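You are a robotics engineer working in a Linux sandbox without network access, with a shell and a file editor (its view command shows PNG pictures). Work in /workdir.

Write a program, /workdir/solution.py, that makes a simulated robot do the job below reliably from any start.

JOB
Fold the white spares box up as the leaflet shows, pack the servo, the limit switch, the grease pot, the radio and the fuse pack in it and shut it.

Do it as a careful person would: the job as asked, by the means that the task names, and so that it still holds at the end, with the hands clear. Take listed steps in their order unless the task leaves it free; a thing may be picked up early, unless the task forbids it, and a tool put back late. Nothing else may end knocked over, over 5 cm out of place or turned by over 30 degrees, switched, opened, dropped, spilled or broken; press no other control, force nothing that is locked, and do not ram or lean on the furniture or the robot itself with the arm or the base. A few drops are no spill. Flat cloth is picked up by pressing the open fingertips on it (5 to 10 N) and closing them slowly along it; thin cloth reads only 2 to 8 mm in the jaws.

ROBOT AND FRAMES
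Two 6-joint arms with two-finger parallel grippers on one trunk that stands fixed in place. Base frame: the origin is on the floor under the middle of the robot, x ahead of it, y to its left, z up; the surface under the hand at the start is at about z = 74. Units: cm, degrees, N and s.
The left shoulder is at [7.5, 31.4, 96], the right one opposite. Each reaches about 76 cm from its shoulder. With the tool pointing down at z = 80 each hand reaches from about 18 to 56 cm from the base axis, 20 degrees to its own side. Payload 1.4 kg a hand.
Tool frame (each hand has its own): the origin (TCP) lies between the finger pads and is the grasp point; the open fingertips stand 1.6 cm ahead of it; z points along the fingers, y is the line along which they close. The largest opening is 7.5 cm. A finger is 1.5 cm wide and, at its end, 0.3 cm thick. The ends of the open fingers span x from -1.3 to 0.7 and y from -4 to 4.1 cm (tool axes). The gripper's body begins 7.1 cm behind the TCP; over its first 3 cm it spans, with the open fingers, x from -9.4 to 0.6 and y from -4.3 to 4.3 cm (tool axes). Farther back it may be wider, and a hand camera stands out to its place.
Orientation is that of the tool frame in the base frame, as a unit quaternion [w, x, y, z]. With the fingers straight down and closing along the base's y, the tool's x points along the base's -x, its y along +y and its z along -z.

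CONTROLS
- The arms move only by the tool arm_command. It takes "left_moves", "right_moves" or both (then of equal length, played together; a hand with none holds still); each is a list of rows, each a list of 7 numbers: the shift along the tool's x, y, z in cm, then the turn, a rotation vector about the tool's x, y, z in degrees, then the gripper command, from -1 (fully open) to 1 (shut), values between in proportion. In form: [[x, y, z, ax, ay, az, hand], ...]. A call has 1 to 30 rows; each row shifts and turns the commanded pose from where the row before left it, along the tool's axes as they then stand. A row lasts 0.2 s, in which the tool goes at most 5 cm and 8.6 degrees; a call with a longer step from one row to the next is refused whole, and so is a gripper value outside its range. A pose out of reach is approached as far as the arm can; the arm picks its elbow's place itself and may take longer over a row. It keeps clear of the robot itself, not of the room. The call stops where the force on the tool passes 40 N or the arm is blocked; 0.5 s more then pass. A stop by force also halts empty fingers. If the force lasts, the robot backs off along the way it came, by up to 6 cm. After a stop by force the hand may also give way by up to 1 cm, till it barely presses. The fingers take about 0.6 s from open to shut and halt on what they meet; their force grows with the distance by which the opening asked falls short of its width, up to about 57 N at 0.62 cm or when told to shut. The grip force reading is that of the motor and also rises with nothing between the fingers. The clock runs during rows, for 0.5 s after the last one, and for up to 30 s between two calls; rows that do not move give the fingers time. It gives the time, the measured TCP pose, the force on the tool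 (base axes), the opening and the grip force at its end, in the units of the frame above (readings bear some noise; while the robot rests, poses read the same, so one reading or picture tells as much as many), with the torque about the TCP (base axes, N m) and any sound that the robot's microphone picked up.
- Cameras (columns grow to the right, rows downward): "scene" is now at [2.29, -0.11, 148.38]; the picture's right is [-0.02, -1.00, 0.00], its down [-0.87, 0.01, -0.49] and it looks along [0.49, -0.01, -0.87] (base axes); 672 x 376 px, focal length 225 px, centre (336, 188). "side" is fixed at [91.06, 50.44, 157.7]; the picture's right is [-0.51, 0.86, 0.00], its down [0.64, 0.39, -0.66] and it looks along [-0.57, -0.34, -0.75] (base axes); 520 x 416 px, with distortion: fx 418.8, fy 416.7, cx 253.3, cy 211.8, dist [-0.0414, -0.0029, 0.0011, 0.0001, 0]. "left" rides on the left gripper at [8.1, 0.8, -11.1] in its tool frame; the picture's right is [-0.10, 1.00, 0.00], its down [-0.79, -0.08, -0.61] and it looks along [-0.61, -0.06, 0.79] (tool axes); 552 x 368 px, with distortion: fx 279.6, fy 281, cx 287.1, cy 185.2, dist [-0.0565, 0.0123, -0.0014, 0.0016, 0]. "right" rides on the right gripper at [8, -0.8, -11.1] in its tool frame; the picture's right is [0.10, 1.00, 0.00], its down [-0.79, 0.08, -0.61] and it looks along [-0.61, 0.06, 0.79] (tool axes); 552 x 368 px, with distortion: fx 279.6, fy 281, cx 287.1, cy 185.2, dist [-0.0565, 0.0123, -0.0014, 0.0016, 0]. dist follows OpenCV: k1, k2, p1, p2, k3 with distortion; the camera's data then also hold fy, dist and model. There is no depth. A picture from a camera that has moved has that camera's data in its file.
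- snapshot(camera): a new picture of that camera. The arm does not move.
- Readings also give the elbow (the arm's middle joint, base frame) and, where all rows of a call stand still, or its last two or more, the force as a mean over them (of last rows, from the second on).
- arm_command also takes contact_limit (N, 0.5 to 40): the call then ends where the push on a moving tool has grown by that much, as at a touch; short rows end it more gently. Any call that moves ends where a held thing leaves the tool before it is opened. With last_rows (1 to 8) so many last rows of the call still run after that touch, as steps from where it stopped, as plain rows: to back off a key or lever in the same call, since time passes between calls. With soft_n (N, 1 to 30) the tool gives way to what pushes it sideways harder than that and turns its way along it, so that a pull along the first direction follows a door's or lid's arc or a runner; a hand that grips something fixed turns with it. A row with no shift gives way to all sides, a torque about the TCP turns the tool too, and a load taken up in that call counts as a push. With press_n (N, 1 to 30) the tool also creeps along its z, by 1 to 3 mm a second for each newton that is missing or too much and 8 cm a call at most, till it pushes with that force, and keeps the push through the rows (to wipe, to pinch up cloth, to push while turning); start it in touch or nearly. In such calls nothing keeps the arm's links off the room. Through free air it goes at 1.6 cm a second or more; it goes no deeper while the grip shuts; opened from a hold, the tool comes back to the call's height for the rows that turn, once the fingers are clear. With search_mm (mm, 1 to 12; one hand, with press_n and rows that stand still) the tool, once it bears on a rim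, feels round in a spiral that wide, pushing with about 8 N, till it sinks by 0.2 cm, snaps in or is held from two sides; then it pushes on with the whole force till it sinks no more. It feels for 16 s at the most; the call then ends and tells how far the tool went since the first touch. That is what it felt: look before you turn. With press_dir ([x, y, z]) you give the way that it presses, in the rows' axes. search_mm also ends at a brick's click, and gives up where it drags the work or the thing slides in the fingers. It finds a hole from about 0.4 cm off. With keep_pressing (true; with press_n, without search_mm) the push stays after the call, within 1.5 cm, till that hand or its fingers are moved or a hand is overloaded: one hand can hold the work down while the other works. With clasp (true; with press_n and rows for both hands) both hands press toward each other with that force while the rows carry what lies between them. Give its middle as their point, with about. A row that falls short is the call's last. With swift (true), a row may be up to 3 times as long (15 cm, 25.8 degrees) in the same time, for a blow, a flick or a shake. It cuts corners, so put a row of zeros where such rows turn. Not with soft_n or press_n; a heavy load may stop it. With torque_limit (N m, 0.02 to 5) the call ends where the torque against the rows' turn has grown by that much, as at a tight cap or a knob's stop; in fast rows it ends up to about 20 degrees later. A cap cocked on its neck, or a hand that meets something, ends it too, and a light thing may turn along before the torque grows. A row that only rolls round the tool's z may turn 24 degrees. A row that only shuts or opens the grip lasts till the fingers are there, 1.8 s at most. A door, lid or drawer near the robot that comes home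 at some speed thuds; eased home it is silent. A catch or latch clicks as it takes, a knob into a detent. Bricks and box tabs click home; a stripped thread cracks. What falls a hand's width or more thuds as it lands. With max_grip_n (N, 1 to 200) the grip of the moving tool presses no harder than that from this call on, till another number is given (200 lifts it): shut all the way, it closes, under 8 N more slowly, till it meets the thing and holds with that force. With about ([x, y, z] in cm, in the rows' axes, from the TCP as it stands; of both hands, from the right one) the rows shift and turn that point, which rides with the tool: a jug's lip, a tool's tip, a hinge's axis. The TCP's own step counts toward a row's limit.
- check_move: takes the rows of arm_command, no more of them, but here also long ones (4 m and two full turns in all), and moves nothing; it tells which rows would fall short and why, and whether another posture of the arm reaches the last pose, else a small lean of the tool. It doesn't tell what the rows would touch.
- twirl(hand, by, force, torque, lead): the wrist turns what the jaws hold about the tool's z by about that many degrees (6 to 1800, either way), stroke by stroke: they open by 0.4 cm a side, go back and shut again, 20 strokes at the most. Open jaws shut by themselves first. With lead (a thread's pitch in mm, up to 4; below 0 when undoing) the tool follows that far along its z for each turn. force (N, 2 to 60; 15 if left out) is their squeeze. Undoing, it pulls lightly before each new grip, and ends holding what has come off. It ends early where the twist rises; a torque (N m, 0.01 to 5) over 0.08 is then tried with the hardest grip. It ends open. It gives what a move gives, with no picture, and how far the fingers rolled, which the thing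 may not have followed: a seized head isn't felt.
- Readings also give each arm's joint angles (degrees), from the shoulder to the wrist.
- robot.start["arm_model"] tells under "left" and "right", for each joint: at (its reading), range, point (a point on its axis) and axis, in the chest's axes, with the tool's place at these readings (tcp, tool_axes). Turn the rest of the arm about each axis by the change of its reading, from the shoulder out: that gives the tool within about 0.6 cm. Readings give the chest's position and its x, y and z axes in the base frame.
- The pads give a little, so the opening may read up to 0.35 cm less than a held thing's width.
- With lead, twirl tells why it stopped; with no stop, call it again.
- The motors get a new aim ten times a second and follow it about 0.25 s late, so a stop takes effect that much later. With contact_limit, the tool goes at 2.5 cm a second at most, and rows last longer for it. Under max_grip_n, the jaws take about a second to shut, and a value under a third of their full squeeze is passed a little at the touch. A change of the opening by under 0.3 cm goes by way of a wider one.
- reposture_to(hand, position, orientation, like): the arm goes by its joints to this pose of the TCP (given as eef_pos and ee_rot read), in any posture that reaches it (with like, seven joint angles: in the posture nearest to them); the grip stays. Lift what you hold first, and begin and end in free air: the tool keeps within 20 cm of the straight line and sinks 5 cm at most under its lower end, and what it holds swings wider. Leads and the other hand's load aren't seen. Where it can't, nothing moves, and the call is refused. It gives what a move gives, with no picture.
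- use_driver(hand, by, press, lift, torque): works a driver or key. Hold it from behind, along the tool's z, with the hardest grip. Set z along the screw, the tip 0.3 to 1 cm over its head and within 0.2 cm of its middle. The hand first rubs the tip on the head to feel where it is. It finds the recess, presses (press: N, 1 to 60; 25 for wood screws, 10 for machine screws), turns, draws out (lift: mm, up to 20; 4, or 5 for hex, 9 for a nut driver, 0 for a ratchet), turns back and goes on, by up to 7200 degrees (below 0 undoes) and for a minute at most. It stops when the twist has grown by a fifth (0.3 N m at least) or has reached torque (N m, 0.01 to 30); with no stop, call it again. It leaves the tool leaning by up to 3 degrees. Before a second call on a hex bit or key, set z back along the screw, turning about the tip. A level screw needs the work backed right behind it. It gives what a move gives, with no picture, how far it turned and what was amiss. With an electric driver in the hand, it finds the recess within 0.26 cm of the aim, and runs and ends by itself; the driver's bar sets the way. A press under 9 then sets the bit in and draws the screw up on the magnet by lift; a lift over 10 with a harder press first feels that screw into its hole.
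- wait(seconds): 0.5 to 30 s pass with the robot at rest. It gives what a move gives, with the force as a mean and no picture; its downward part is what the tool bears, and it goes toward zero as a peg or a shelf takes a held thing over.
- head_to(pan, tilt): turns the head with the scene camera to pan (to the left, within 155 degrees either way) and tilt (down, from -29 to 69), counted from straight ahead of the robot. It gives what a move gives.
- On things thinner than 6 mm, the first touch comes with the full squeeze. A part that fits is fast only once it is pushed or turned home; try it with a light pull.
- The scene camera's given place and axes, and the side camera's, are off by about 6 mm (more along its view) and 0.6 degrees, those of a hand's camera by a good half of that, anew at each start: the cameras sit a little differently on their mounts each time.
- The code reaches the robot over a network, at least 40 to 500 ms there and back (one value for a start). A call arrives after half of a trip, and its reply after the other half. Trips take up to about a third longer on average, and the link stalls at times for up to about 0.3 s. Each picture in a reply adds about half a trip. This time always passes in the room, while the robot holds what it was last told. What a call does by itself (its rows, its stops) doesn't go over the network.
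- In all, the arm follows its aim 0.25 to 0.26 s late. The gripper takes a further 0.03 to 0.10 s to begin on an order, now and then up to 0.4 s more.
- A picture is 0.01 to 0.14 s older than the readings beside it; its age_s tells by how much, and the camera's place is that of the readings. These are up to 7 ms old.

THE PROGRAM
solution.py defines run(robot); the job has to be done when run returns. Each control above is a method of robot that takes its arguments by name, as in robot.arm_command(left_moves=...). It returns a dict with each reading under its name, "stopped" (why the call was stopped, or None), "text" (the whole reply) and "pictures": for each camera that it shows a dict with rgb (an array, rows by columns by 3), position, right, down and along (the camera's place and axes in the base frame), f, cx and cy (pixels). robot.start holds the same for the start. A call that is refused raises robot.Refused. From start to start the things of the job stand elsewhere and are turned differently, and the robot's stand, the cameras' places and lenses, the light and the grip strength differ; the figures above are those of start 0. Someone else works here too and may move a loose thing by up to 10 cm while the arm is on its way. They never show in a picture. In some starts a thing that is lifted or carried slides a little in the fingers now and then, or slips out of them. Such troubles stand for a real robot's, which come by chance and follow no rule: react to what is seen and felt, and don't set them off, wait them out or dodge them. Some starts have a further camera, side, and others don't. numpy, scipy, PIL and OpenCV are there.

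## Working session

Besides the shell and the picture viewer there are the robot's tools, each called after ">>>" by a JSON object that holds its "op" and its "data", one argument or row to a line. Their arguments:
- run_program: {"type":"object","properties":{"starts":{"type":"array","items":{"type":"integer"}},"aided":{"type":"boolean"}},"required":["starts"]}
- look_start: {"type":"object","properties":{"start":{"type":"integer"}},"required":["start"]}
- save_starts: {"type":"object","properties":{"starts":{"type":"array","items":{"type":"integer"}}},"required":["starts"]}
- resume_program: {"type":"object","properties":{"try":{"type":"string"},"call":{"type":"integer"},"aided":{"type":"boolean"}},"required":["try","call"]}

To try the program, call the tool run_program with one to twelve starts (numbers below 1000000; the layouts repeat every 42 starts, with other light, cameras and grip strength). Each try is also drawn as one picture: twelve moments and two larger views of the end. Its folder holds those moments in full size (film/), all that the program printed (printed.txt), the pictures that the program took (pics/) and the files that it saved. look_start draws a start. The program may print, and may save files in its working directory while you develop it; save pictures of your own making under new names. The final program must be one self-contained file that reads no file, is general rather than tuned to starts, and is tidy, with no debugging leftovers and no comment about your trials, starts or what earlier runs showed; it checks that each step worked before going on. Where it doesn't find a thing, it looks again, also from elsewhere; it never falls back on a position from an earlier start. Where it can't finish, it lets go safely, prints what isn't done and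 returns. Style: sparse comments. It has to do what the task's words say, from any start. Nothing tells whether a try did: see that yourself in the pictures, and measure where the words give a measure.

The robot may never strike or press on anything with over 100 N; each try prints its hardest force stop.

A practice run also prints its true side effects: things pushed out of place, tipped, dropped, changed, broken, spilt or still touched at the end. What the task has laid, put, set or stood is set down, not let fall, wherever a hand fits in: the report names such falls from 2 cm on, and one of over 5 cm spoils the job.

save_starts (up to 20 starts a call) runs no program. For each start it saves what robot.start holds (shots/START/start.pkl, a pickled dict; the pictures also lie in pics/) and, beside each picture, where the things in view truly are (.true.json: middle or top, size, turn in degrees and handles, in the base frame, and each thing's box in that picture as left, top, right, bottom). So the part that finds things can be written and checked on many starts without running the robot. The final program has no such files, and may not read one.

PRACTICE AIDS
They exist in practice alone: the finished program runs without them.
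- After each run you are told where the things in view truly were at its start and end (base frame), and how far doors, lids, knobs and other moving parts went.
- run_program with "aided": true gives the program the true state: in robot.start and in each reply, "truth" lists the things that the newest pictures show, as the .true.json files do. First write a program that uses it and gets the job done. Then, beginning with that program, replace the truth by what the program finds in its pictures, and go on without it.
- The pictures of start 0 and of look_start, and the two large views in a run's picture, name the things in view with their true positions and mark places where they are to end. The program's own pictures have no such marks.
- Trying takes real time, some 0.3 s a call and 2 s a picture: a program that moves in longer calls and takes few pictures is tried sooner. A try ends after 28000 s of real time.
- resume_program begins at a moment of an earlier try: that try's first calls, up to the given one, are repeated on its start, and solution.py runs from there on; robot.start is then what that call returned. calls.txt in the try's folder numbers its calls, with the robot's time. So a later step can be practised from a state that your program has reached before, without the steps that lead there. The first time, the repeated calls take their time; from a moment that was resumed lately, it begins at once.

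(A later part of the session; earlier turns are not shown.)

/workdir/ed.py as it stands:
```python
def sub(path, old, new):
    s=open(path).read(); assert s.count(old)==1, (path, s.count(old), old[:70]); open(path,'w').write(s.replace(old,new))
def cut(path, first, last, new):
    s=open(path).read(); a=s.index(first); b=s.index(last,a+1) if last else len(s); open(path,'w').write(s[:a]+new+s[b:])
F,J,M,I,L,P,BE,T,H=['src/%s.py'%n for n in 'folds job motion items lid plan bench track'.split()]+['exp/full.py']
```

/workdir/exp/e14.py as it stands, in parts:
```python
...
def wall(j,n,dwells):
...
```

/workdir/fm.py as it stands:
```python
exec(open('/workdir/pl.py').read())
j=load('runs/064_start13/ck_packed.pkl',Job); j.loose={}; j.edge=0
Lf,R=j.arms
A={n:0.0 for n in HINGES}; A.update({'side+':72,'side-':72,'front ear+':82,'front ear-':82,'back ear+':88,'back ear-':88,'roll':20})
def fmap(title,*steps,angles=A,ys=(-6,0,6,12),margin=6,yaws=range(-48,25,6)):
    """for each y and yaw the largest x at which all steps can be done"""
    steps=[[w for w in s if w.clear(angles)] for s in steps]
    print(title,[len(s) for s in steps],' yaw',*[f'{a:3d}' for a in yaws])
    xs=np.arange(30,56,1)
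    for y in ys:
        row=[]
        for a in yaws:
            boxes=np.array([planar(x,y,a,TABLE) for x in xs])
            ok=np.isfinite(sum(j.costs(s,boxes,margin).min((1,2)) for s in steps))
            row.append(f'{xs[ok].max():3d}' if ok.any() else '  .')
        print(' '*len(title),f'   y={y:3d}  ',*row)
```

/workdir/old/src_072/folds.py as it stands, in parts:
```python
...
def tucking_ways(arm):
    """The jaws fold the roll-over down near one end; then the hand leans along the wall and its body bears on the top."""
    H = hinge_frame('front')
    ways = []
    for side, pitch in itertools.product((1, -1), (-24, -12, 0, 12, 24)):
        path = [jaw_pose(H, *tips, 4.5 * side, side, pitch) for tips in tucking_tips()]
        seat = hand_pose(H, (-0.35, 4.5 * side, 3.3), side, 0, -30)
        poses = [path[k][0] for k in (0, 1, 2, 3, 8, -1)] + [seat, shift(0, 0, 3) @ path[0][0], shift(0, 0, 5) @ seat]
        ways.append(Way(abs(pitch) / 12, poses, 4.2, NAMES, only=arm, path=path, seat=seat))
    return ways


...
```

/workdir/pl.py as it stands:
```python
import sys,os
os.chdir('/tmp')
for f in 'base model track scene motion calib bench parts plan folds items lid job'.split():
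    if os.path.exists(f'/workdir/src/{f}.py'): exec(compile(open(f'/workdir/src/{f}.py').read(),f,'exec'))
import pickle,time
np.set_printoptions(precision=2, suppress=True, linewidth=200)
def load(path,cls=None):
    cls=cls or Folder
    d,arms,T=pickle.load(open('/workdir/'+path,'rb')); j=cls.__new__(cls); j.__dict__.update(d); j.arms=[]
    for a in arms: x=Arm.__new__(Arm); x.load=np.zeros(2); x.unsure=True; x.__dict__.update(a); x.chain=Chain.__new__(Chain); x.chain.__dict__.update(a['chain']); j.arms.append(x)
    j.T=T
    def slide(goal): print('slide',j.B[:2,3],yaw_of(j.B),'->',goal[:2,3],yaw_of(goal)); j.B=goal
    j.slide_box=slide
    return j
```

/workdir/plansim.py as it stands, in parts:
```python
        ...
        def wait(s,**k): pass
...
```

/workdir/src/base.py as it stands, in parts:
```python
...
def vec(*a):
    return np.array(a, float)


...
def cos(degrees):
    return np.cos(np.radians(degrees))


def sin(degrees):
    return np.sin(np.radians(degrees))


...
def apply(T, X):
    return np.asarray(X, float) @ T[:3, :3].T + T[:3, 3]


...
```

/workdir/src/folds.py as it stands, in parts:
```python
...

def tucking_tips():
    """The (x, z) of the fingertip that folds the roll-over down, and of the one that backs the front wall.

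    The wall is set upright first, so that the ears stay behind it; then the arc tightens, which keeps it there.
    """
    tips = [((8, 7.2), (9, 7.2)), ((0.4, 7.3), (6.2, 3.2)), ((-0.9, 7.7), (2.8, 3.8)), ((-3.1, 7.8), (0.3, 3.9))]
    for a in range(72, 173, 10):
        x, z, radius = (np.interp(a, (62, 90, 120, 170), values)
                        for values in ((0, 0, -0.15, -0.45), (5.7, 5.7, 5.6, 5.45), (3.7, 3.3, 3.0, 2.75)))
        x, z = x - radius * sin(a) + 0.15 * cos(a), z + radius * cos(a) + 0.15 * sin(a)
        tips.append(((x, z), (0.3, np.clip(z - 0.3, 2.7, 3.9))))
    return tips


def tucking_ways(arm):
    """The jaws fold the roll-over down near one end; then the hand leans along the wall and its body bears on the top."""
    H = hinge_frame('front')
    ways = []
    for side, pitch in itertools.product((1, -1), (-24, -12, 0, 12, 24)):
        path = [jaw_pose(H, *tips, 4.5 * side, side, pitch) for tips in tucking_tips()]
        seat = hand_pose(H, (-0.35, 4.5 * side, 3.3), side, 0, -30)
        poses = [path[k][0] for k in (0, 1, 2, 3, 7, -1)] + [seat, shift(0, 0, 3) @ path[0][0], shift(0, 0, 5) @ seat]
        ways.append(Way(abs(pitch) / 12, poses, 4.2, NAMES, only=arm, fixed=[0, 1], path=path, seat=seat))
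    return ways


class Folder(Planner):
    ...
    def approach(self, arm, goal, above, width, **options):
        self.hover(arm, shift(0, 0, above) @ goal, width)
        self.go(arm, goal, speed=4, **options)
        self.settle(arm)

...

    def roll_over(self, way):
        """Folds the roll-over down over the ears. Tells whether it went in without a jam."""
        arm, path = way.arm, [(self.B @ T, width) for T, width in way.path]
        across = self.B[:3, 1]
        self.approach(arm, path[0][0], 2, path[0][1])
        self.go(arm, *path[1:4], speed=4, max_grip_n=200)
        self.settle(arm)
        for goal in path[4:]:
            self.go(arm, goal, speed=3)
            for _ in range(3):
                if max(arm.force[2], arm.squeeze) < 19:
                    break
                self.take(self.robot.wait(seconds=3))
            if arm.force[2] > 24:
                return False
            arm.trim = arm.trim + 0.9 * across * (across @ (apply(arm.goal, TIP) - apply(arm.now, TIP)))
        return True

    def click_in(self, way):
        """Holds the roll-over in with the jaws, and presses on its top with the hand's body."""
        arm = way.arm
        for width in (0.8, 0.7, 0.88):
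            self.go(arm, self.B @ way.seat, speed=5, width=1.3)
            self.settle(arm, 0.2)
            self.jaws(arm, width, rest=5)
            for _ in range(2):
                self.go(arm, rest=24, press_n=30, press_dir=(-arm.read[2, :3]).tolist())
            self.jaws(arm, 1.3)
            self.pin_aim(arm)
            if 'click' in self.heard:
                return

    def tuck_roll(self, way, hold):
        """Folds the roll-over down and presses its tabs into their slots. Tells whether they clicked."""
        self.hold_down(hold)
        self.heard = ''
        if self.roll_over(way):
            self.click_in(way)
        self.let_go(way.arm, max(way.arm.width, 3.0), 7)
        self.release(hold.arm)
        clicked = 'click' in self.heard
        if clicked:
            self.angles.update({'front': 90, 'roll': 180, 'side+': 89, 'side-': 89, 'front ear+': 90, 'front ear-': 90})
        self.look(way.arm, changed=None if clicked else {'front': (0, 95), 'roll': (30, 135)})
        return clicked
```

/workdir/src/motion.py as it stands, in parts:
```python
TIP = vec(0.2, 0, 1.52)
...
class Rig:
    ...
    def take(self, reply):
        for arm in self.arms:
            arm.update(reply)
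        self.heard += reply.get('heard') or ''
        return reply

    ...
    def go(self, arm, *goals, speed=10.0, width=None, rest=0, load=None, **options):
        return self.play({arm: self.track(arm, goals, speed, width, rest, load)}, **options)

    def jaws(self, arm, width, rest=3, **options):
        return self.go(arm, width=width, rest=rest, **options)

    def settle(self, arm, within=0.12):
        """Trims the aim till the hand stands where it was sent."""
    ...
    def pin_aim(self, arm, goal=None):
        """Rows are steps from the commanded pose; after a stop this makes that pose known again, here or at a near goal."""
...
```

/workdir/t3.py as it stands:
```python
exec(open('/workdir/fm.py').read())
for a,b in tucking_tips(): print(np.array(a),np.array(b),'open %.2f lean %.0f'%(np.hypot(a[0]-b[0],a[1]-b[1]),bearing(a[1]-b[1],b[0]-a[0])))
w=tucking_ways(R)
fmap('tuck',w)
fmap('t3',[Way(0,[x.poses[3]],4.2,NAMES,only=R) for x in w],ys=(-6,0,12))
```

```bash
cd /workdir; ./sm 074; awk '$1>=385' runs/074_start7/trace.txt | sed 's/|l p[^|]*//' | cut -c1-150 | head -70
```

```text
start7: [353]lift front→36,63 [377]tuck !436reach→49,96 [442]tuck ♪click, click [489]seat |4|
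385 press<hold_down        38?,4?,59?,82?,82? |r p40.7,-2.5,23.02 e-0.1,-0.1,0.0 w7.49 g0 F1,2,0 
386 press<hold_down        38?,4?,59?,82?,82? 
387 travel<hover           38?,4,59,82?,82 |r p8.6,-4.6,9.48 e0.1,-0.1,0.3 w1.07 g0 F1,1,3 
388 approach<roll_over     37,4,59,82?,82 |r p8.5,-4.7,7.42 e-0.0,-0.2,0.2 w1.07 g0 F-0,-0,2 
389 settle<approach        37,4,59,82?,82 |r p8.4,-4.5,7.22 e-0.1,0.0,0.0 w1.07 g0 F0,-1,3 
390 roll_over<tuck_roll    73,6,78,84,83 |r p-0.9,-4.6,5.24 e0.5,-0.1,-0.6 w5.20 g1 F4,-1,5 
391 settle<roll_over       80,5,71,86,87 |r p-1.3,-4.6,5.53 e0.1,-0.1,-0.3 w5.23 g1 F3,-1,-4 
392 settle<roll_over       81,5,69,87,87 |r p-1.4,-4.6,5.82 e-0.0,-0.1,-0.0 w5.23 g1 F3,-1,-4 
393 roll_over<tuck_roll    89,4,64,87?,96 |r p-1.9,-4.2,5.88 e-0.4,0.3,0.5 w4.75 g0 F2,-1,-2 
394 roll_over<tuck_roll    88,5,66,87?,96 |r p-1.8,-4.2,5.84 e-0.2,0.3,0.7 w4.39 g1 F-1,4,-1 
395 roll_over<tuck_roll    90,4,67,87?,98 |r p-1.8,-4.1,5.84 e-0.3,0.4,1.0 w4.03 g0 F4,-5,3 
396 roll_over<tuck_roll    91,4,70,87?,100 |r p-1.8,-4.1,5.75 e-0.4,0.4,1.2 w3.74 g2 F4,-3,4 
397 roll_over<tuck_roll    91,6,72,87?,101 |r p-1.7,-4.1,5.70 e-0.4,0.4,1.4 w3.48 g0 F5,-2,8 
398 roll_over<tuck_roll    91,6,76,87?,102 |r p-1.7,-4.1,5.59 e-0.5,0.4,1.6 w3.21 g3 F3,-1,13 
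399 roll_over<tuck_roll    91,7,78,87?,102 |r p-1.5,-4.2,5.36 e-0.4,0.3,1.8 w2.95 g8 F-2,2,19 
400 roll_over<tuck_roll    91,6,85,87?,103 |r p-1.4,-4.1,5.13 e-0.3,0.4,1.6 w2.92 g6 F1,-1,13 
401 roll_over<tuck_roll    91,6,87,87?,103 |r p-1.2,-4.1,4.97 e-0.3,0.4,1.8 w2.73 g10 F-2,2,17 
402 roll_over<tuck_roll    91,5,90,87?,102 |r p-1.0,-4.1,4.90 e-0.2,0.4,2.0 w2.29 g10 F-2,1,20 
403 roll_over<tuck_roll    91,6,91,87?,102 |r p-1.0,-4.1,4.89 e-0.2,0.4,2.0 w2.19 g4 F-1,1,20 
404 roll_over<tuck_roll    89,6,101,87?,93 |r p-0.8,-4.1,4.65 e-0.0,0.4,1.7 w2.23 g8 F-1,0,13 
405 roll_over<tuck_roll    90,7,107,90,90 |r p-0.8,-4.2,4.55 e-0.2,0.3,1.8 w1.90 g10 F1,-3,14 
406 roll_over<tuck_roll    90,7,114,90,90 |r p-0.6,-4.2,4.47 e-0.3,0.3,1.7 w1.66 g30 F-0,1,15 
407 roll_over<tuck_roll    90,8,120,90,90 |r p-0.5,-4.2,4.45 e-0.1,0.3,1.7 w1.42 g15 F-0,-0,14 
408 click_in<tuck_roll     90,13,120,90,90 |r p-0.3,-4.1,4.90 e0.0,0.4,1.6 w1.40 g14 F-2,-1,10 
409 settle<click_in        90,14,122,90,90 |r p-0.4,-5.6,4.81 e-0.0,-1.1,1.5 w1.36 g10 F1,7,20 
410 settle<click_in        90,15,123,90,90 |r p-0.4,-5.3,4.77 e-0.1,-0.8,1.5 w1.35 g10 F-5,6,17 
411 settle<click_in        90,15,124,90,90 |r p-0.4,-5.2,4.81 e-0.1,-0.7,1.5 w1.35 g9 F4,-5,12 
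412 click_in<tuck_roll     90,15,128,90,90 |r p-0.3,-5.1,4.83 e0.0,-0.6,1.5 w1.13 g31 F-5,4,12 
413 click_in<tuck_roll     90,15,130,90,90 |r p-0.0,-5.3,4.23 e0.3,-0.8,0.9 w1.11 g29 F-2,-5,31 
414 click_in<tuck_roll     90,15,131,90,90 |r p0.0,-5.3,4.22 e0.4,-0.8,0.9 w1.09 g27 F-1,-4,31 
415 click_in<tuck_roll     90,16,130,90,90 |r p-0.1,-5.1,4.12 e0.3,-0.6,0.8 w1.30 g2 F-5,3,30 
416 pin_aim<click_in       90,13,129,90,90 |r p-0.3,-5.1,4.91 e-0.3,0.0,0.8 w1.36 g4 F-4,6,10 
417 click_in<tuck_roll     90,13,131,90,90 |r p-0.5,-5.4,4.75 e-0.1,-0.9,1.4 w1.41 g5 F-2,8,7 
418 settle<click_in        90,14,130,90,90 |r p-0.5,-5.2,4.59 e-0.2,-0.7,1.3 w1.41 g5 F2,-3,14 
419 settle<click_in        90,14,130,90,90 |r p-0.4,-5.1,4.57 e-0.0,-0.6,1.3 w1.41 g4 F3,-6,13 
420 settle<click_in        90,14,130,90,90 |r p-0.4,-5.0,4.58 e-0.0,-0.5,1.3 w1.41 g4 F-1,-5,13 
421 click_in<tuck_roll     90,17,132,90,90 |r p-0.3,-5.0,4.62 e0.0,-0.5,1.3 w1.16 g42 F-5,0,11 
422 click_in<tuck_roll     90,19,132,90,90 |r p-0.1,-5.1,4.09 e0.3,-0.6,0.8 w1.14 g32 F-1,-8,31 
423 click_in<tuck_roll     90,18,134,90,90 |r p0.0,-5.2,4.04 e0.4,-0.7,0.7 w1.10 g31 F-1,-6,31 
424 click_in<tuck_roll     90,17,132,90,90 |r p-0.1,-4.8,3.83 e0.3,-0.3,0.5 w1.44 g14 F-6,3,30 
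425 pin_aim<click_in       90,17,132,90,90 |r p-0.3,-4.8,4.47 e-0.2,0.0,0.6 w1.43 g15 F-6,7,10 
426 click_in<tuck_roll     90,18,132,90,90 |r p-0.4,-5.1,4.36 e-0.1,-0.6,1.1 w1.39 g12 F-3,9,5 
427 settle<click_in        90,19,132,90,90 |r p-0.5,-5.0,4.17 e-0.1,-0.5,0.9 w1.38 g12 F3,-0,14 
428 settle<click_in        90,20,132,90,90 |r p-0.4,-4.9,4.16 e-0.0,-0.4,0.9 w1.36 g11 F3,-3,13 
429 settle<click_in        90,20,132,90,90 |r p-0.3,-4.7,4.17 e0.0,-0.2,0.9 w1.36 g11 F2,-6,11 
430 click_in<tuck_roll     90,26,132,90,90 |r p-0.3,-4.8,4.17 e0.1,-0.3,0.9 w1.19 g29 F1,-4,11 
431 click_in<tuck_roll     90,29,131,90,90 |r p-0.0,-4.9,3.62 e0.3,-0.4,0.3 w1.13 g25 F3,-5,30 
432 click_in<tuck_roll     90,30,130,90,90 |r p0.0,-4.9,3.63 e0.4,-0.4,0.3 w1.12 g26 F2,-4,30 
433 click_in<tuck_roll     90,30,126,90,90 |r p-0.0,-5.0,3.80 e0.3,-0.5,0.5 w1.32 g11 F0,6,26 
434 pin_aim<click_in       90,28,125,90,90 |r p-0.3,-4.9,4.44 e-0.3,0.1,0.6 w1.42 g13 F-3,3,10 
435 let_go<tuck_roll       90,25,116,91,90 |r p-0.1,-4.9,4.57 e-0.0,0.0,0.8 w2.97 g0 F-2,6,8 
436 let_go<tuck_roll       52,15,80,82,82 |r p-0.1,-4.9,7.90 e-0.1,0.0,-2.9 w2.97 g0 F0,1,-3 
437 lift_off<release       52,15,80,82,82 |r p-0.1,-5.0,8.00 e-0.0,-0.1,0.1 w2.97 g0 F-5,7,-3 
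440 pin_aim<travel         52,15,80,82,82 
441 travel<park            52?,15?,80?,82?,82? |r p40.6,-2.5,22.91 e-0.2,-0.1,-0.1 w7.48 g0 F2,3,0 
443 travel<hover           52?,15?,80?,82?,82? |r p40.5,0.7,22.95 e-0.2,-0.1,-0.1 w7.48 g0 F1,4,1 
444 approach<hold_down     52?,15?,80?,82?,82? 
445 settle<approach        52?,15?,80?,82?,82? 
446 press<hold_down        52?,15?,80?,82?,82? 
447 press<hold_down        52?,15?,80?,82?,82? 
448 travel<hover           52?,15,80,82?,82 |r p8.7,-4.6,9.39 e0.2,-0.1,0.2 w0.94 g0 F1,-0,2 
449 approach<roll_over     52,15,80,82?,82 |r p8.7,-4.8,7.45 e0.2,-0.3,0.2 w0.94 g0 F-0,-0,2 
450 settle<approach        52,15,80,82?,82 |r p8.5,-4.6,7.11 e0.0,-0.1,-0.1 w0.94 g0 F3,-4,1 
451 roll_over<tuck_roll    77,14,78,82?,86 |r p-0.8,-4.6,5.10 e0.6,-0.1,-0.7 w5.25 g1 F6,-2,3 
452 settle<roll_over       85,13,74,82?,90 |r p-1.5,-4.5,5.60 e-0.1,-0.0,-0.2 w5.25 g1 F4,0,-4 
453 settle<roll_over       85,13,74,82?,89 |r p-1.4,-4.5,5.92 e-0.0,0.0,0.1 w5.25 g0 F2,-3,-5 
454 roll_over<tuck_roll    89,12,73,82?,93 |r p-1.8,-4.4,5.71 e-0.3,0.1,0.3 w4.71 g1 F2,-0,-3 
455 roll_over<tuck_roll    88,12,74,82?,91 |r p-1.7,-4.3,5.63 e-0.2,0.2,0.5 w4.43 g0 F3,-1,-2 
456 roll_over<tuck_roll    86,12,78,82?,89 |r p-1.5,-4.3,5.45 e0.0,0.2,0.6 w4.06 g2 F2,-0,1 
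457 roll_over<tuck_roll    87,13,80,82?,89 |r p-1.3,-4.3,5.12 e0.1,0.2,0.6 w3.74 g2 F4,-2,3 
```

```bash
cd /workdir; awk '$1>=458' runs/074_start7/trace.txt | sed 's/|l p[^|]*//' | cut -c1-150 | head -48; grep '!!' runs/074_start7/log.txt | cut -c1-260
```

```text
458 roll_over<tuck_roll    90,13,83,82?,91 |r p-1.5,-4.3,5.01 e-0.1,0.2,0.8 w3.48 g2 F0,2,4 
459 roll_over<tuck_roll    91,13,86,82?,92 |r p-1.4,-4.3,4.96 e-0.2,0.2,1.0 w3.17 g1 F6,-2,5 
460 roll_over<tuck_roll    91,11,94,82?,91 |r p-1.2,-4.3,4.72 e-0.1,0.2,1.2 w2.87 g5 F-1,2,10 
461 roll_over<tuck_roll    90,11,100,82?,90 |r p-1.0,-4.3,4.46 e-0.1,0.2,1.3 w2.63 g8 F1,-0,12 
462 roll_over<tuck_roll    90,12,105,82?,90 |r p-0.8,-4.3,4.32 e-0.1,0.2,1.4 w2.36 g12 F2,2,15 
463 roll_over<tuck_roll    90,13,111,82?,90 |r p-0.7,-4.4,4.24 e-0.1,0.1,1.5 w2.00 g28 F6,0,17 
464 roll_over<tuck_roll    89,19,114,82?,90 |r p-0.5,-4.4,4.12 e0.0,0.1,1.3 w1.79 g8 F2,2,12 
465 roll_over<tuck_roll    90,22,118,82?,90 |r p-0.5,-4.4,4.04 e-0.1,0.1,1.3 w1.59 g27 F5,-1,13 
466 roll_over<tuck_roll    90,24,125,82?,90 |r p-0.4,-4.4,3.98 e-0.1,0.1,1.3 w1.37 g6 F2,2,12 
467 click_in<tuck_roll     90,28,125,90,90 |r p-0.3,-4.2,4.34 e0.1,0.3,1.0 w1.40 g7 F4,-5,4 
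468 settle<click_in        90,28,125,90,90 |r p-0.3,-4.6,4.22 e0.0,-0.1,0.9 w1.40 g7 F1,5,13 
469 settle<click_in        90,33,124,90,90 |r p-0.4,-5.0,3.84 e-0.0,-0.5,0.5 w1.41 g8 F3,3,16 
470 settle<click_in        90,34,124,90,90 |r p-0.3,-4.8,3.83 e0.1,-0.3,0.5 w1.38 g7 F4,-5,17 
471 click_in<tuck_roll     90,42,125,90,90 |r p-0.2,-4.8,3.83 e0.2,-0.3,0.5 w1.10 g29 F-4,5,16 
472 click_in<tuck_roll     90,53,121,90,90 |r p0.2,-5.0,3.25 e0.6,-0.5,-0.0 w0.96 g16 F-2,-0,31 
473 click_in<tuck_roll     90,57,120,90,90 |r p0.3,-5.1,3.22 e0.6,-0.6,-0.1 w0.90 g15 F-0,-0,31 
474 click_in<tuck_roll     90,71,104,90,90 |r p0.3,-5.1,3.15 e0.6,-0.6,-0.2 w1.29 g0 F1,-4,31 
475 pin_aim<click_in       89,71,104,90,90 |r p0.1,-4.9,3.87 e-0.2,0.1,0.7 w1.30 g0 F1,-3,12 
476 click_in<tuck_roll     90,60,111,90,90 |r p-0.2,-5.0,3.84 e0.1,-0.5,0.5 w1.19 g5 F-2,4,-0 
477 settle<click_in        90,58,110,90,90 |r p-0.2,-4.8,3.75 e0.2,-0.3,0.4 w1.31 g2 F5,-6,6 
478 settle<click_in        90,58,110,90,90 |r p-0.2,-4.7,3.67 e0.2,-0.2,0.4 w1.31 g3 F5,-10,10 
479 settle<click_in        90,60,108,91,91 |r p-0.2,-4.7,3.67 e0.1,-0.2,0.4 w1.32 g4 F6,-9,15 
480 click_in<tuck_roll     90,62,118,90,90 |r p-0.0,-4.7,3.71 e0.3,-0.2,0.4 w0.86 g34 F0,-3,13 
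481 click_in<tuck_roll     90,63,117,90,90 |r p0.2,-4.9,3.21 e0.5,-0.4,-0.1 w0.87 g34 F1,-5,30 
482 click_in<tuck_roll     90,63,116,90,90 |r p0.3,-4.9,3.18 e0.6,-0.4,-0.1 w0.87 g35 F1,-5,31 
483 click_in<tuck_roll     90,89,92,90,90 |r p0.1,-4.8,3.17 e0.4,-0.3,-0.1 w1.29 g0 F-2,-0,29 click, click
484 pin_aim<click_in       90,90,91,90,90 |r p-0.0,-4.8,3.73 e-0.1,-0.0,0.6 w1.26 g1 F-5,5,9 
485 let_go<tuck_roll       89,88,92,90,90 |r p-0.0,-4.8,3.88 e-0.1,-0.0,0.7 w3.00 g0 F0,-0,-0 
486 let_go<tuck_roll       89,88,92,90?,90 |r p-0.0,-4.6,9.74 e-0.1,0.2,-0.4 w3.00 g0 F-3,2,-3 
487 lift_off<release       89,88,92,90,90 |r p0.1,-4.7,9.90 e-0.0,0.1,-0.3 w3.00 g0 F-0,1,-3 
490 travel<park            89,88,92 |r p-4.4,-9.0,9.94 e0.1,0.0,-0.2 w3.00 g0 F1,2,-3 
491 travel<hover           89,88,92 |r p-0.2,-9.0,7.05 e-0.2,-0.1,-0.0 w0.00 g42 F5,5,-1 
492 approach<hold_down     89,88,92 |r p-0.2,-8.9,5.86 e-0.2,-0.0,0.3 w0.00 g42 F-0,-1,2 
493 settle<approach        89,88,92 |r p-0.1,-8.9,5.59 e-0.1,-0.1,-0.0 w0.00 g42 F-3,-2,2 
494 press<hold_down        89,88,92 |r p0.0,-8.8,5.11 e0.0,0.1,0.1 w0.00 g42 F-1,-1,3 
495 press<hold_down        90,88,92 |r p0.0,-8.9,4.83 e0.0,-0.1,0.0 w0.00 g42 F-1,-1,21 
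496 press<hold_down        89,88,92 |r p0.1,-8.9,4.86 e0.1,-0.1,-0.2 w0.00 g41 F-1,0,19 
497 press<seat_top         90,89,92 |r p-0.2,-9.1,4.52 e-0.2,-0.3,-0.3 w0.00 g41 F2,1,30 
498 seat_top<h             90,89,92 |r p-0.2,-9.1,4.51 e-0.2,-0.3,-0.3 w0.00 g42 F2,0,29 
499 press<seat_top         90,89,92 |r p0.0,-8.9,4.84 e0.0,-0.1,-0.2 w0.00 g41 F-1,-1,20 
500 seat_top<h             90,89,92 |r p0.0,-8.9,4.84 e0.0,-0.1,-0.2 w0.00 g42 F0,-2,20 
501 lift_off<release       89,88,92 |r p0.4,-8.5,12.10 e0.4,0.3,-0.5 w0.00 g41 F0,1,-2 
   !! 436 None right hand out of reach, approached as far as the arm can: row 3 (row 3: joint 4 at its end (1 is at the shoulder); short by 0.8 cm and 0.0 degrees)
```

```bash
cd /workdir; python3 - <<'E'
from ed import *
sub(F,'''        x, z, radius = (np.interp(a, (62, 90, 120, 170), values)
                        for values in ((0, 0, -0.15, -0.45), (5.7, 5.7, 5.6, 5.45), (3.7, 3.3, 3.0, 2.75)))''',
'''        x, z, radius = (np.interp(a, (62, 100, 170), values) for values in ((0, 0, -0.45), (5.7, 5.7, 5.45), (3.75, 3.45, 3.3)))''')
sub(F,"np.clip(z - 0.3, 2.7, 3.9)","np.clip(z - 0.3, 2.2, 3.9)")
cut(F,"    def roll_over(self, way):","    def tuck_roll(self, way, hold):",'''    def roll_over(self, way):
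        """Folds the roll-over down over the ears. Tells whether it went in without a jam."""
        arm, path = way.arm, [(self.B @ T, width) for T, width in way.path]
        self.approach(arm, path[0][0], 2, path[0][1])
        self.go(arm, *path[1:4], speed=4, max_grip_n=200)
        for goal in path[4:]:
            self.go(arm, goal, speed=3)
            for _ in range(3):
                if max(arm.force[2], arm.squeeze) < 21:
                    break
                self.take(self.robot.wait(seconds=3))
            if arm.force[2] > 26:
                return False
            arm.trim = arm.trim + 0.7 * vec(1, 1, arm.force[2] < 17) * (apply(arm.goal, TIP) - apply(arm.now, TIP))
        return True

    def click_in(self, way):
        """Holds the roll-over in with the jaws, and presses on its top with the hand's body."""
        arm = way.arm
        for width in (0.86, 0.78, 0.92):
            self.jaws(arm, 0.6, rest=16)
            arm.trim = np.zeros(3)
            self.go(arm, self.B @ way.seat, speed=5, width=1.4)
            self.settle(arm, 0.25)
            self.jaws(arm, width, rest=5)
            self.go(arm, rest=28, press_n=30, press_dir=(-arm.read[2, :3]).tolist())
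            self.jaws(arm, 1.3, rest=10)
            self.pin_aim(arm)
            if 'click' in self.heard:
                return

''')
E
./b2 exp/full.py
```

```text
(no output)
```

>>> {"op": "resume_program", "data": {
  "try": "072_start7",
  "call": 353,
  "aided": true
}}

```text
start 7: the program ran to its end; ended at 852 s after 80 calls; force stops 0; side effects: none; picture: runs/075_start7/film.png
truly, at the start (base frame, cm): white spares box middle [46.0, 3.2, 74.1], turned 23.0 degrees; servo middle [42.2, -24.1, 75.0], turned 16.0 degrees; white spares box inside top [45.9, 3.4, 74.3], turned 23.0 degrees; limit switch middle [49.8, -24.2, 74.9], turned -43.0 degrees; grease pot middle [63.5, -23.5, 75.2], turned -46.0 degrees; radio middle [39.2, 47.9, 75.0], turned 8.0 degrees; fuse pack middle [61.1, 45.5, 75.1], turned -174.0 degrees; white spares box left side middle [35.7, -1.1, 74.1], turned to 0.0 degrees (shut 90.0, open 0.0); white spares box left front ear middle [40.3, -11.9, 74.1], turned to -0.0 degrees (shut 90.0, open 0.0); white spares box left back ear middle [31.3, 9.6, 74.1], turned to 0.0 degrees (shut 90.0, open 0.0); white spares box front wall middle [50.5, -7.5, 74.1], turned to -0.0 degrees (shut 90.0, open 0.0); white spares box wall top middle [51.6, -10.1, 74.1], turned to -0.0 degrees (shut 90.0, open 0.0); white spares box inner wall middle [52.6, -12.6, 74.1], turned to 0.0 degrees (shut 90.0, open 0.0); white spares box back wall middle [41.5, 13.9, 74.1], turned to -0.0 degrees (shut 90.0, open 0.0); white spares box lid flap middle [33.1, 34.0, 74.1], turned to 0.0 degrees (shut 90.0, open 0.0); white spares box right side middle [56.3, 7.5, 74.1], turned to 0.0 degrees (shut 90.0, open 0.0)
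truly, at the end (base frame, cm): white spares box middle [40.5, 0.2, 74.1], turned -15.0 degrees; servo middle [42.2, -24.1, 75.0], turned 16.0 degrees; white spares box inside top [40.6, 0.4, 74.3], turned -15.0 degrees; limit switch middle [49.8, -24.2, 74.9], turned -43.0 degrees; grease pot middle [63.5, -23.5, 75.2], turned -46.0 degrees; radio middle [39.2, 47.9, 75.0], turned 8.0 degrees; fuse pack middle [61.1, 45.5, 75.1], turned -174.0 degrees; white spares box wall top middle [38.2, -8.3, 79.1], turned to 82.0 degrees (shut 90.0, open 0.0); white spares box inner wall middle [38.3, -8.0, 76.7], turned to 97.1 degrees (shut 90.0, open 0.0); white spares box front wall middle [38.1, -8.7, 76.6], turned to 89.5 degrees (shut 90.0, open 0.0); white spares box right front ear middle [43.8, -9.8, 76.7], turned to 89.6 degrees (shut 90.0, open 0.0); white spares box left front ear middle [32.6, -6.8, 76.7], turned to 89.6 degrees (shut 90.0, open 0.0); white spares box right side middle [48.9, -2.1, 76.6], turned to 88.9 degrees (shut 90.0, open 0.0); white spares box left side middle [32.1, 2.5, 76.6], turned to 88.9 degrees (shut 90.0, open 0.0); white spares box right back ear middle [48.6, 7.3, 76.7], turned to 88.2 degrees (shut 90.0, open 0.0); white spares box left back ear middle [37.1, 10.5, 76.7], turned to 85.3 degrees (shut 90.0, open 0.0)
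truly, parts that move: white spares box left side turns from 90 (shut) to 0 (open) degrees: 0 at the start, 0 to 88.9 on the way, 88.9 at the end; white spares box left front ear turns from 90 (shut) to 0 (open) degrees: -0 at the start, -0 to 109.7 on the way, 89.6 at the end; white spares box left back ear turns from 90 (shut) to 0 (open) degrees: 0 at the start, 0 to 85.3 on the way, 85.3 at the end; white spares box front wall turns from 90 (shut) to 0 (open) degrees: -0 at the start, -0.2 to 92.7 on the way, 89.5 at the end; white spares box wall top turns from 90 (shut) to 0 (open) degrees: -0 at the start, -0 to 82.6 on the way, 82 at the end; white spares box inner wall turns from 90 (shut) to 0 (open) degrees: 0 at the start, 0 to 124.2 on the way, 97.1 at the end; white spares box back wall turns from 90 (shut) to 0 (open) degrees: -0 at the start, -1.9 to 3.7 on the way, 0 at the end; white spares box lid flap turns from 90 (shut) to 0 (open) degrees: 0 at the start, 0 to 0.1 on the way, 0.1 at the end
```

```bash
cd /workdir; ./sm 075; awk '$1>=388' runs/075_start7/trace.txt | sed 's/|l p[^|]*//' | cut -c1-150 | head -60
```

```text
start7: [353]lift front→39,62 [376]tuck ♪click, click [418]seat |4|
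388 roll_over<tuck_roll    86,4,73,84?,96 |r p-1.7,-4.5,5.29 e-0.1,-0.0,-0.2 w4.85 g2 F2,0,-3 
389 roll_over<tuck_roll    90,4,72,84?,102 |r p-1.9,-4.4,5.29 e-0.3,0.1,0.2 w4.54 g1 F1,1,-0 
390 roll_over<tuck_roll    92,5,72,84?,106 |r p-2.1,-4.3,5.25 e-0.4,0.2,0.4 w4.26 g1 F4,-3,5 
391 roll_over<tuck_roll    93,6,74,84?,107 |r p-2.1,-4.4,5.15 e-0.5,0.1,0.6 w4.08 g8 F8,-0,14 
392 roll_over<tuck_roll    93,7,78,84?,109 |r p-2.1,-4.5,4.89 e-0.5,-0.0,0.7 w3.92 g12 F8,2,26 
393 roll_over<tuck_roll    92,5,85,84?,109 |r p-2.0,-4.5,4.70 e-0.5,0.0,0.5 w3.88 g11 F4,4,22 
394 roll_over<tuck_roll    92,5,88,84?,109 |r p-2.0,-4.4,4.61 e-0.5,0.1,0.4 w3.88 g10 F3,3,19 
395 roll_over<tuck_roll    92,7,88,84?,110 |r p-1.9,-4.6,4.45 e-0.5,-0.1,0.7 w3.78 g17 F7,3,25 
396 roll_over<tuck_roll    92,5,94,84?,109 |r p-1.8,-4.6,4.28 e-0.4,-0.1,0.5 w3.69 g13 F2,3,22 
397 roll_over<tuck_roll    91,5,99,84?,108 |r p-1.8,-4.5,4.12 e-0.4,0.0,0.3 w3.63 g10 F2,3,21 
398 roll_over<tuck_roll    89,12,113,84?,90 |r p-1.3,-4.4,3.42 e0.1,0.1,-0.4 w3.47 g2 F-2,1,6 
399 roll_over<tuck_roll    90,13,117,84?,90 |r p-1.3,-4.3,3.21 e-0.0,0.2,-0.1 w2.99 g8 F-4,1,7 
400 roll_over<tuck_roll    90,17,118,84?,90 |r p-1.2,-4.4,2.93 e-0.1,0.1,0.1 w2.82 g3 F1,-1,10 
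401 roll_over<tuck_roll    90,23,120,84?,90 |r p-1.0,-4.5,2.71 e-0.2,0.0,0.2 w2.44 g8 F-1,2,14 
402 roll_over<tuck_roll    90,31,124,84?,90 |r p-1.0,-4.5,2.32 e-0.4,0.0,0.0 w2.04 g7 F2,-1,0 STOP 
403 roll_over<tuck_roll    90,33,124,84?,90 |r p-0.9,-4.5,2.55 e-0.3,0.0,0.3 w1.93 g5 F4,-4,1 
404 roll_over<tuck_roll    90,43,123,84?,90 |r p-0.5,-4.4,2.21 e-0.1,0.1,0.0 w1.46 g10 F4,-4,2 
405 click_in<tuck_roll     91,58,122,84?,90 |r p-0.2,-4.5,2.17 e0.1,0.0,-0.0 w0.83 g28 F-1,1,0 
406 click_in<tuck_roll     90,50,119,90,90 |r p-0.2,-3.9,3.02 e0.1,0.6,-0.3 w1.39 g2 F2,-2,2 
407 settle<click_in        90,49,119,90,90 |r p-0.3,-4.6,3.15 e0.1,-0.1,-0.2 w1.38 g2 F-4,7,-2 
408 click_in<tuck_roll     91,56,122,90,90 |r p-0.2,-4.7,3.22 e0.2,-0.2,-0.1 w0.90 g17 F1,-0,-0 
409 click_in<tuck_roll     90,57,118,90,90 |r p-0.1,-4.7,3.10 e0.2,-0.2,-0.2 w1.28 g0 F0,0,2 STOP 
410 click_in<tuck_roll     90,54,117,90,90 |r p-0.1,-4.8,3.24 e0.3,-0.3,-0.1 w1.30 g2 F-4,7,2 STOP 
411 click_in<tuck_roll     90,80,100,90,90 |r p0.2,-5.0,2.40 e0.5,-0.5,-0.9 w0.95 g10 F-1,1,30 click, click
412 click_in<tuck_roll     90,79,100,90,90 |r p-0.0,-4.8,3.31 e0.3,-0.3,0.0 w1.32 g0 F-2,5,1 
413 pin_aim<click_in       90,79,100,90,90 |r p-0.0,-4.8,3.33 e0.0,-0.0,0.0 w1.33 g0 F-5,8,1 
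414 let_go<tuck_roll       90,78,101,90,90 |r p0.0,-4.8,3.37 e0.1,-0.0,0.1 w3.04 g0 F0,1,-0 
415 let_go<tuck_roll       90,78,101,90,90 |r p-0.1,-4.6,9.83 e-0.1,0.2,-0.5 w3.05 g0 F-1,1,-3 
416 lift_off<release       90,78,101,90,90 |r p0.0,-4.7,10.00 e0.0,0.1,-0.3 w3.05 g0 F-4,5,-2 
419 pin_aim<travel         90,78,101 
420 travel<park            90,78,101 |r p-4.6,-9.7,10.05 e0.1,-0.0,-0.3 w3.05 g0 F3,3,-1 
421 travel<hover           90,78,101 |r p-0.2,-9.0,6.95 e-0.2,-0.1,-0.2 w0.00 g38 F3,2,-1 
422 approach<hold_down     90,78,101 |r p-0.1,-8.9,5.81 e-0.1,-0.1,0.2 w0.00 g38 F-1,-1,3 
423 settle<approach        90,78,101 |r p0.0,-8.9,5.59 e0.0,-0.0,-0.0 w0.00 g37 F-2,-2,2 
424 press<hold_down        90,78,101 |r p-0.1,-8.8,5.14 e-0.1,0.0,0.1 w0.00 g38 F1,1,4 
425 press<hold_down        90,78,101 |r p-0.2,-9.0,4.82 e-0.2,-0.2,0.0 w0.00 g38 F3,2,22 
426 press<hold_down        90,78,101 |r p-0.1,-8.9,4.92 e-0.1,-0.0,-0.2 w0.00 g37 F-1,-3,17 
427 press<seat_top         90,82,98 |r p-0.2,-9.1,4.56 e-0.2,-0.3,-0.3 w0.00 g37 F4,3,28 
428 seat_top<h             90,82,98 |r p-0.2,-9.2,4.51 e-0.2,-0.4,-0.3 w0.00 g38 F2,2,28 
429 press<seat_top         90,83,98 |r p-0.0,-8.9,4.85 e-0.0,-0.1,-0.2 w0.00 g37 F-2,-2,20 
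430 seat_top<h             90,83,98 |r p-0.1,-8.9,4.85 e-0.1,-0.1,-0.2 w0.00 g37 F-1,-1,21 
431 lift_off<release       90,82,97 |r p0.4,-8.5,12.12 e0.4,0.3,-0.4 w0.00 g38 F2,1,-2 
```

```bash
cd /workdir; python3 - <<'E'
from ed import *
cut(F,"def tucking_tips():","def tucking_ways(arm):",'''def tucking_tips():
    """The (x, z) of the fingertip that folds the roll-over down, and of the one that backs the front wall.

    The wall is set nearly upright first, and leans out a little till the roll-over has passed over the ears.
    """
    tips = [((8, 7.2), (9, 7.2)), ((0.6, 7.5), (6.4, 3.4)), ((-0.7, 8), (3, 4.1)), ((-2.4, 8.3), (0.9, 4.4))]
    for a in range(62, 173, 10):
        x, z, radius = (np.interp(a, (62, 115, 170), values) for values in ((0.8, 0.9, -0.45), (5.7, 5.6, 5.45), (3.75, 3.5, 3.3)))
        inner = x - radius * sin(a) + 0.15 * cos(a), z + radius * cos(a) + 0.15 * sin(a)
        tips.append((inner, (0.3 + 0.7 * max(x, 0), np.clip(inner[1] - 0.3, 2.2, 3.9))))
    return tips


''')
sub(F,"for k in (0, 1, 2, 3, 7, -1)]","for k in (0, 1, 2, 3, 8, -1)]")
E
sed -i "s/^RESUME=.*/RESUME=None; UNTIL=8/" exp/full.py; OMP_NUM_THREADS=1 python3 t3.py | head -22; OMP_NUM_THREADS=1 python3 plansim.py 9 12 & OMP_NUM_THREADS=1 python3 plansim.py 14 15 16; wait; ./b2 exp/full.py; du -sh runs; df -h /workdir | tail -1
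```

```text
[8.  7.2] [9.  7.2] open 1.00 lean 0
[0.6 7.5] [6.4 3.4] open 7.10 lean 35
[-0.7  8. ] [3.  4.1] open 5.38 lean 47
[-2.4  8.3] [0.9 4.4] open 5.11 lean 50
[-2.44  7.59] [0.86 3.9 ] open 4.95 lean 48
[-2.66  6.97] [0.87 3.9 ] open 4.68 lean 41
[-2.76  6.32] [0.89 3.9 ] open 4.38 lean 34
[-2.75  5.67] [0.9 3.9] open 4.06 lean 26
[-2.64  5.03] [0.91 3.9 ] open 3.73 lean 18
[-2.42  4.43] [0.93 3.9 ] open 3.39 lean 9
[-2.3   3.87] [0.81 3.57] open 3.12 lean 6
[-2.17  3.36] [0.64 3.06] open 2.83 lean 6
[-1.98  2.94] [0.47 2.64] open 2.46 lean 7
[-1.72  2.6 ] [0.3 2.3] open 2.04 lean 8
[-1.43  2.35] [0.3 2.2] open 1.73 lean 5
[-1.06  2.2 ] [0.3 2.2] open 1.36 lean 0
tuck [10]  yaw -48 -42 -36 -30 -24 -18 -12  -6   0   6  12  18  24
        y= -6    55  52  49  47  45  43  41  39  37  35  34  33  31
        y=  0    55  55  51  46  44  42  39  37  35  33  31  30   .
        y=  6    53  55  55  50  42  40  37  35  33  30   .   .   .
        y= 12    48  48  50  52  47  37  34  32   .   .   .   .   .
t3 [10]  yaw -48 -42 -36 -30 -24 -18 -12  -6   0   6  12  18  24
14 B(44,0,29) e28 s+l s-l be-r fe-r >(44,0,23) be+l >(40,0,17) fe+r rlr lift >(38,-6,-7) tuck w+l w-l fpl hoist raise 16s
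9 B(49,7,33) e32 s+l s-l be+l be-r fe-r >(41,4,9) fe+r rlr lift >(41,1,-21) tuck w+l >(41,1,-15) w-l >(41,1,-3) fpl hoist raise 17s
12 B(49,-12,-6) e27 s+r s-r be-r fe-r fe+r >(43,-15,30) be+r rlr lift >(37,-18,12) tuck w+l fpl >(39,-18,6) w-l >(37,-15,6) hoist raise 24s
15 B(53,6,12) e32 s-l >(51,6,18) s+l be-r fe-r >(47,9,18) be+l >(41,9,-18) fe+r rll >(39,-0,-18) lift tuck w+l w-l >(41,-0,0) fpl hoist raise 30s
16 B(46,-14,-5) e28 s+r s-r be-r fe-r fe+r >(44,-16,19) be+r rlr lift >(38,-20,7) tuck w+l w-l fpl >(38,-16,7) hoist raise 17s
1.4G	runs
/dev/vda        252G  3.1G   79G   4% /
```

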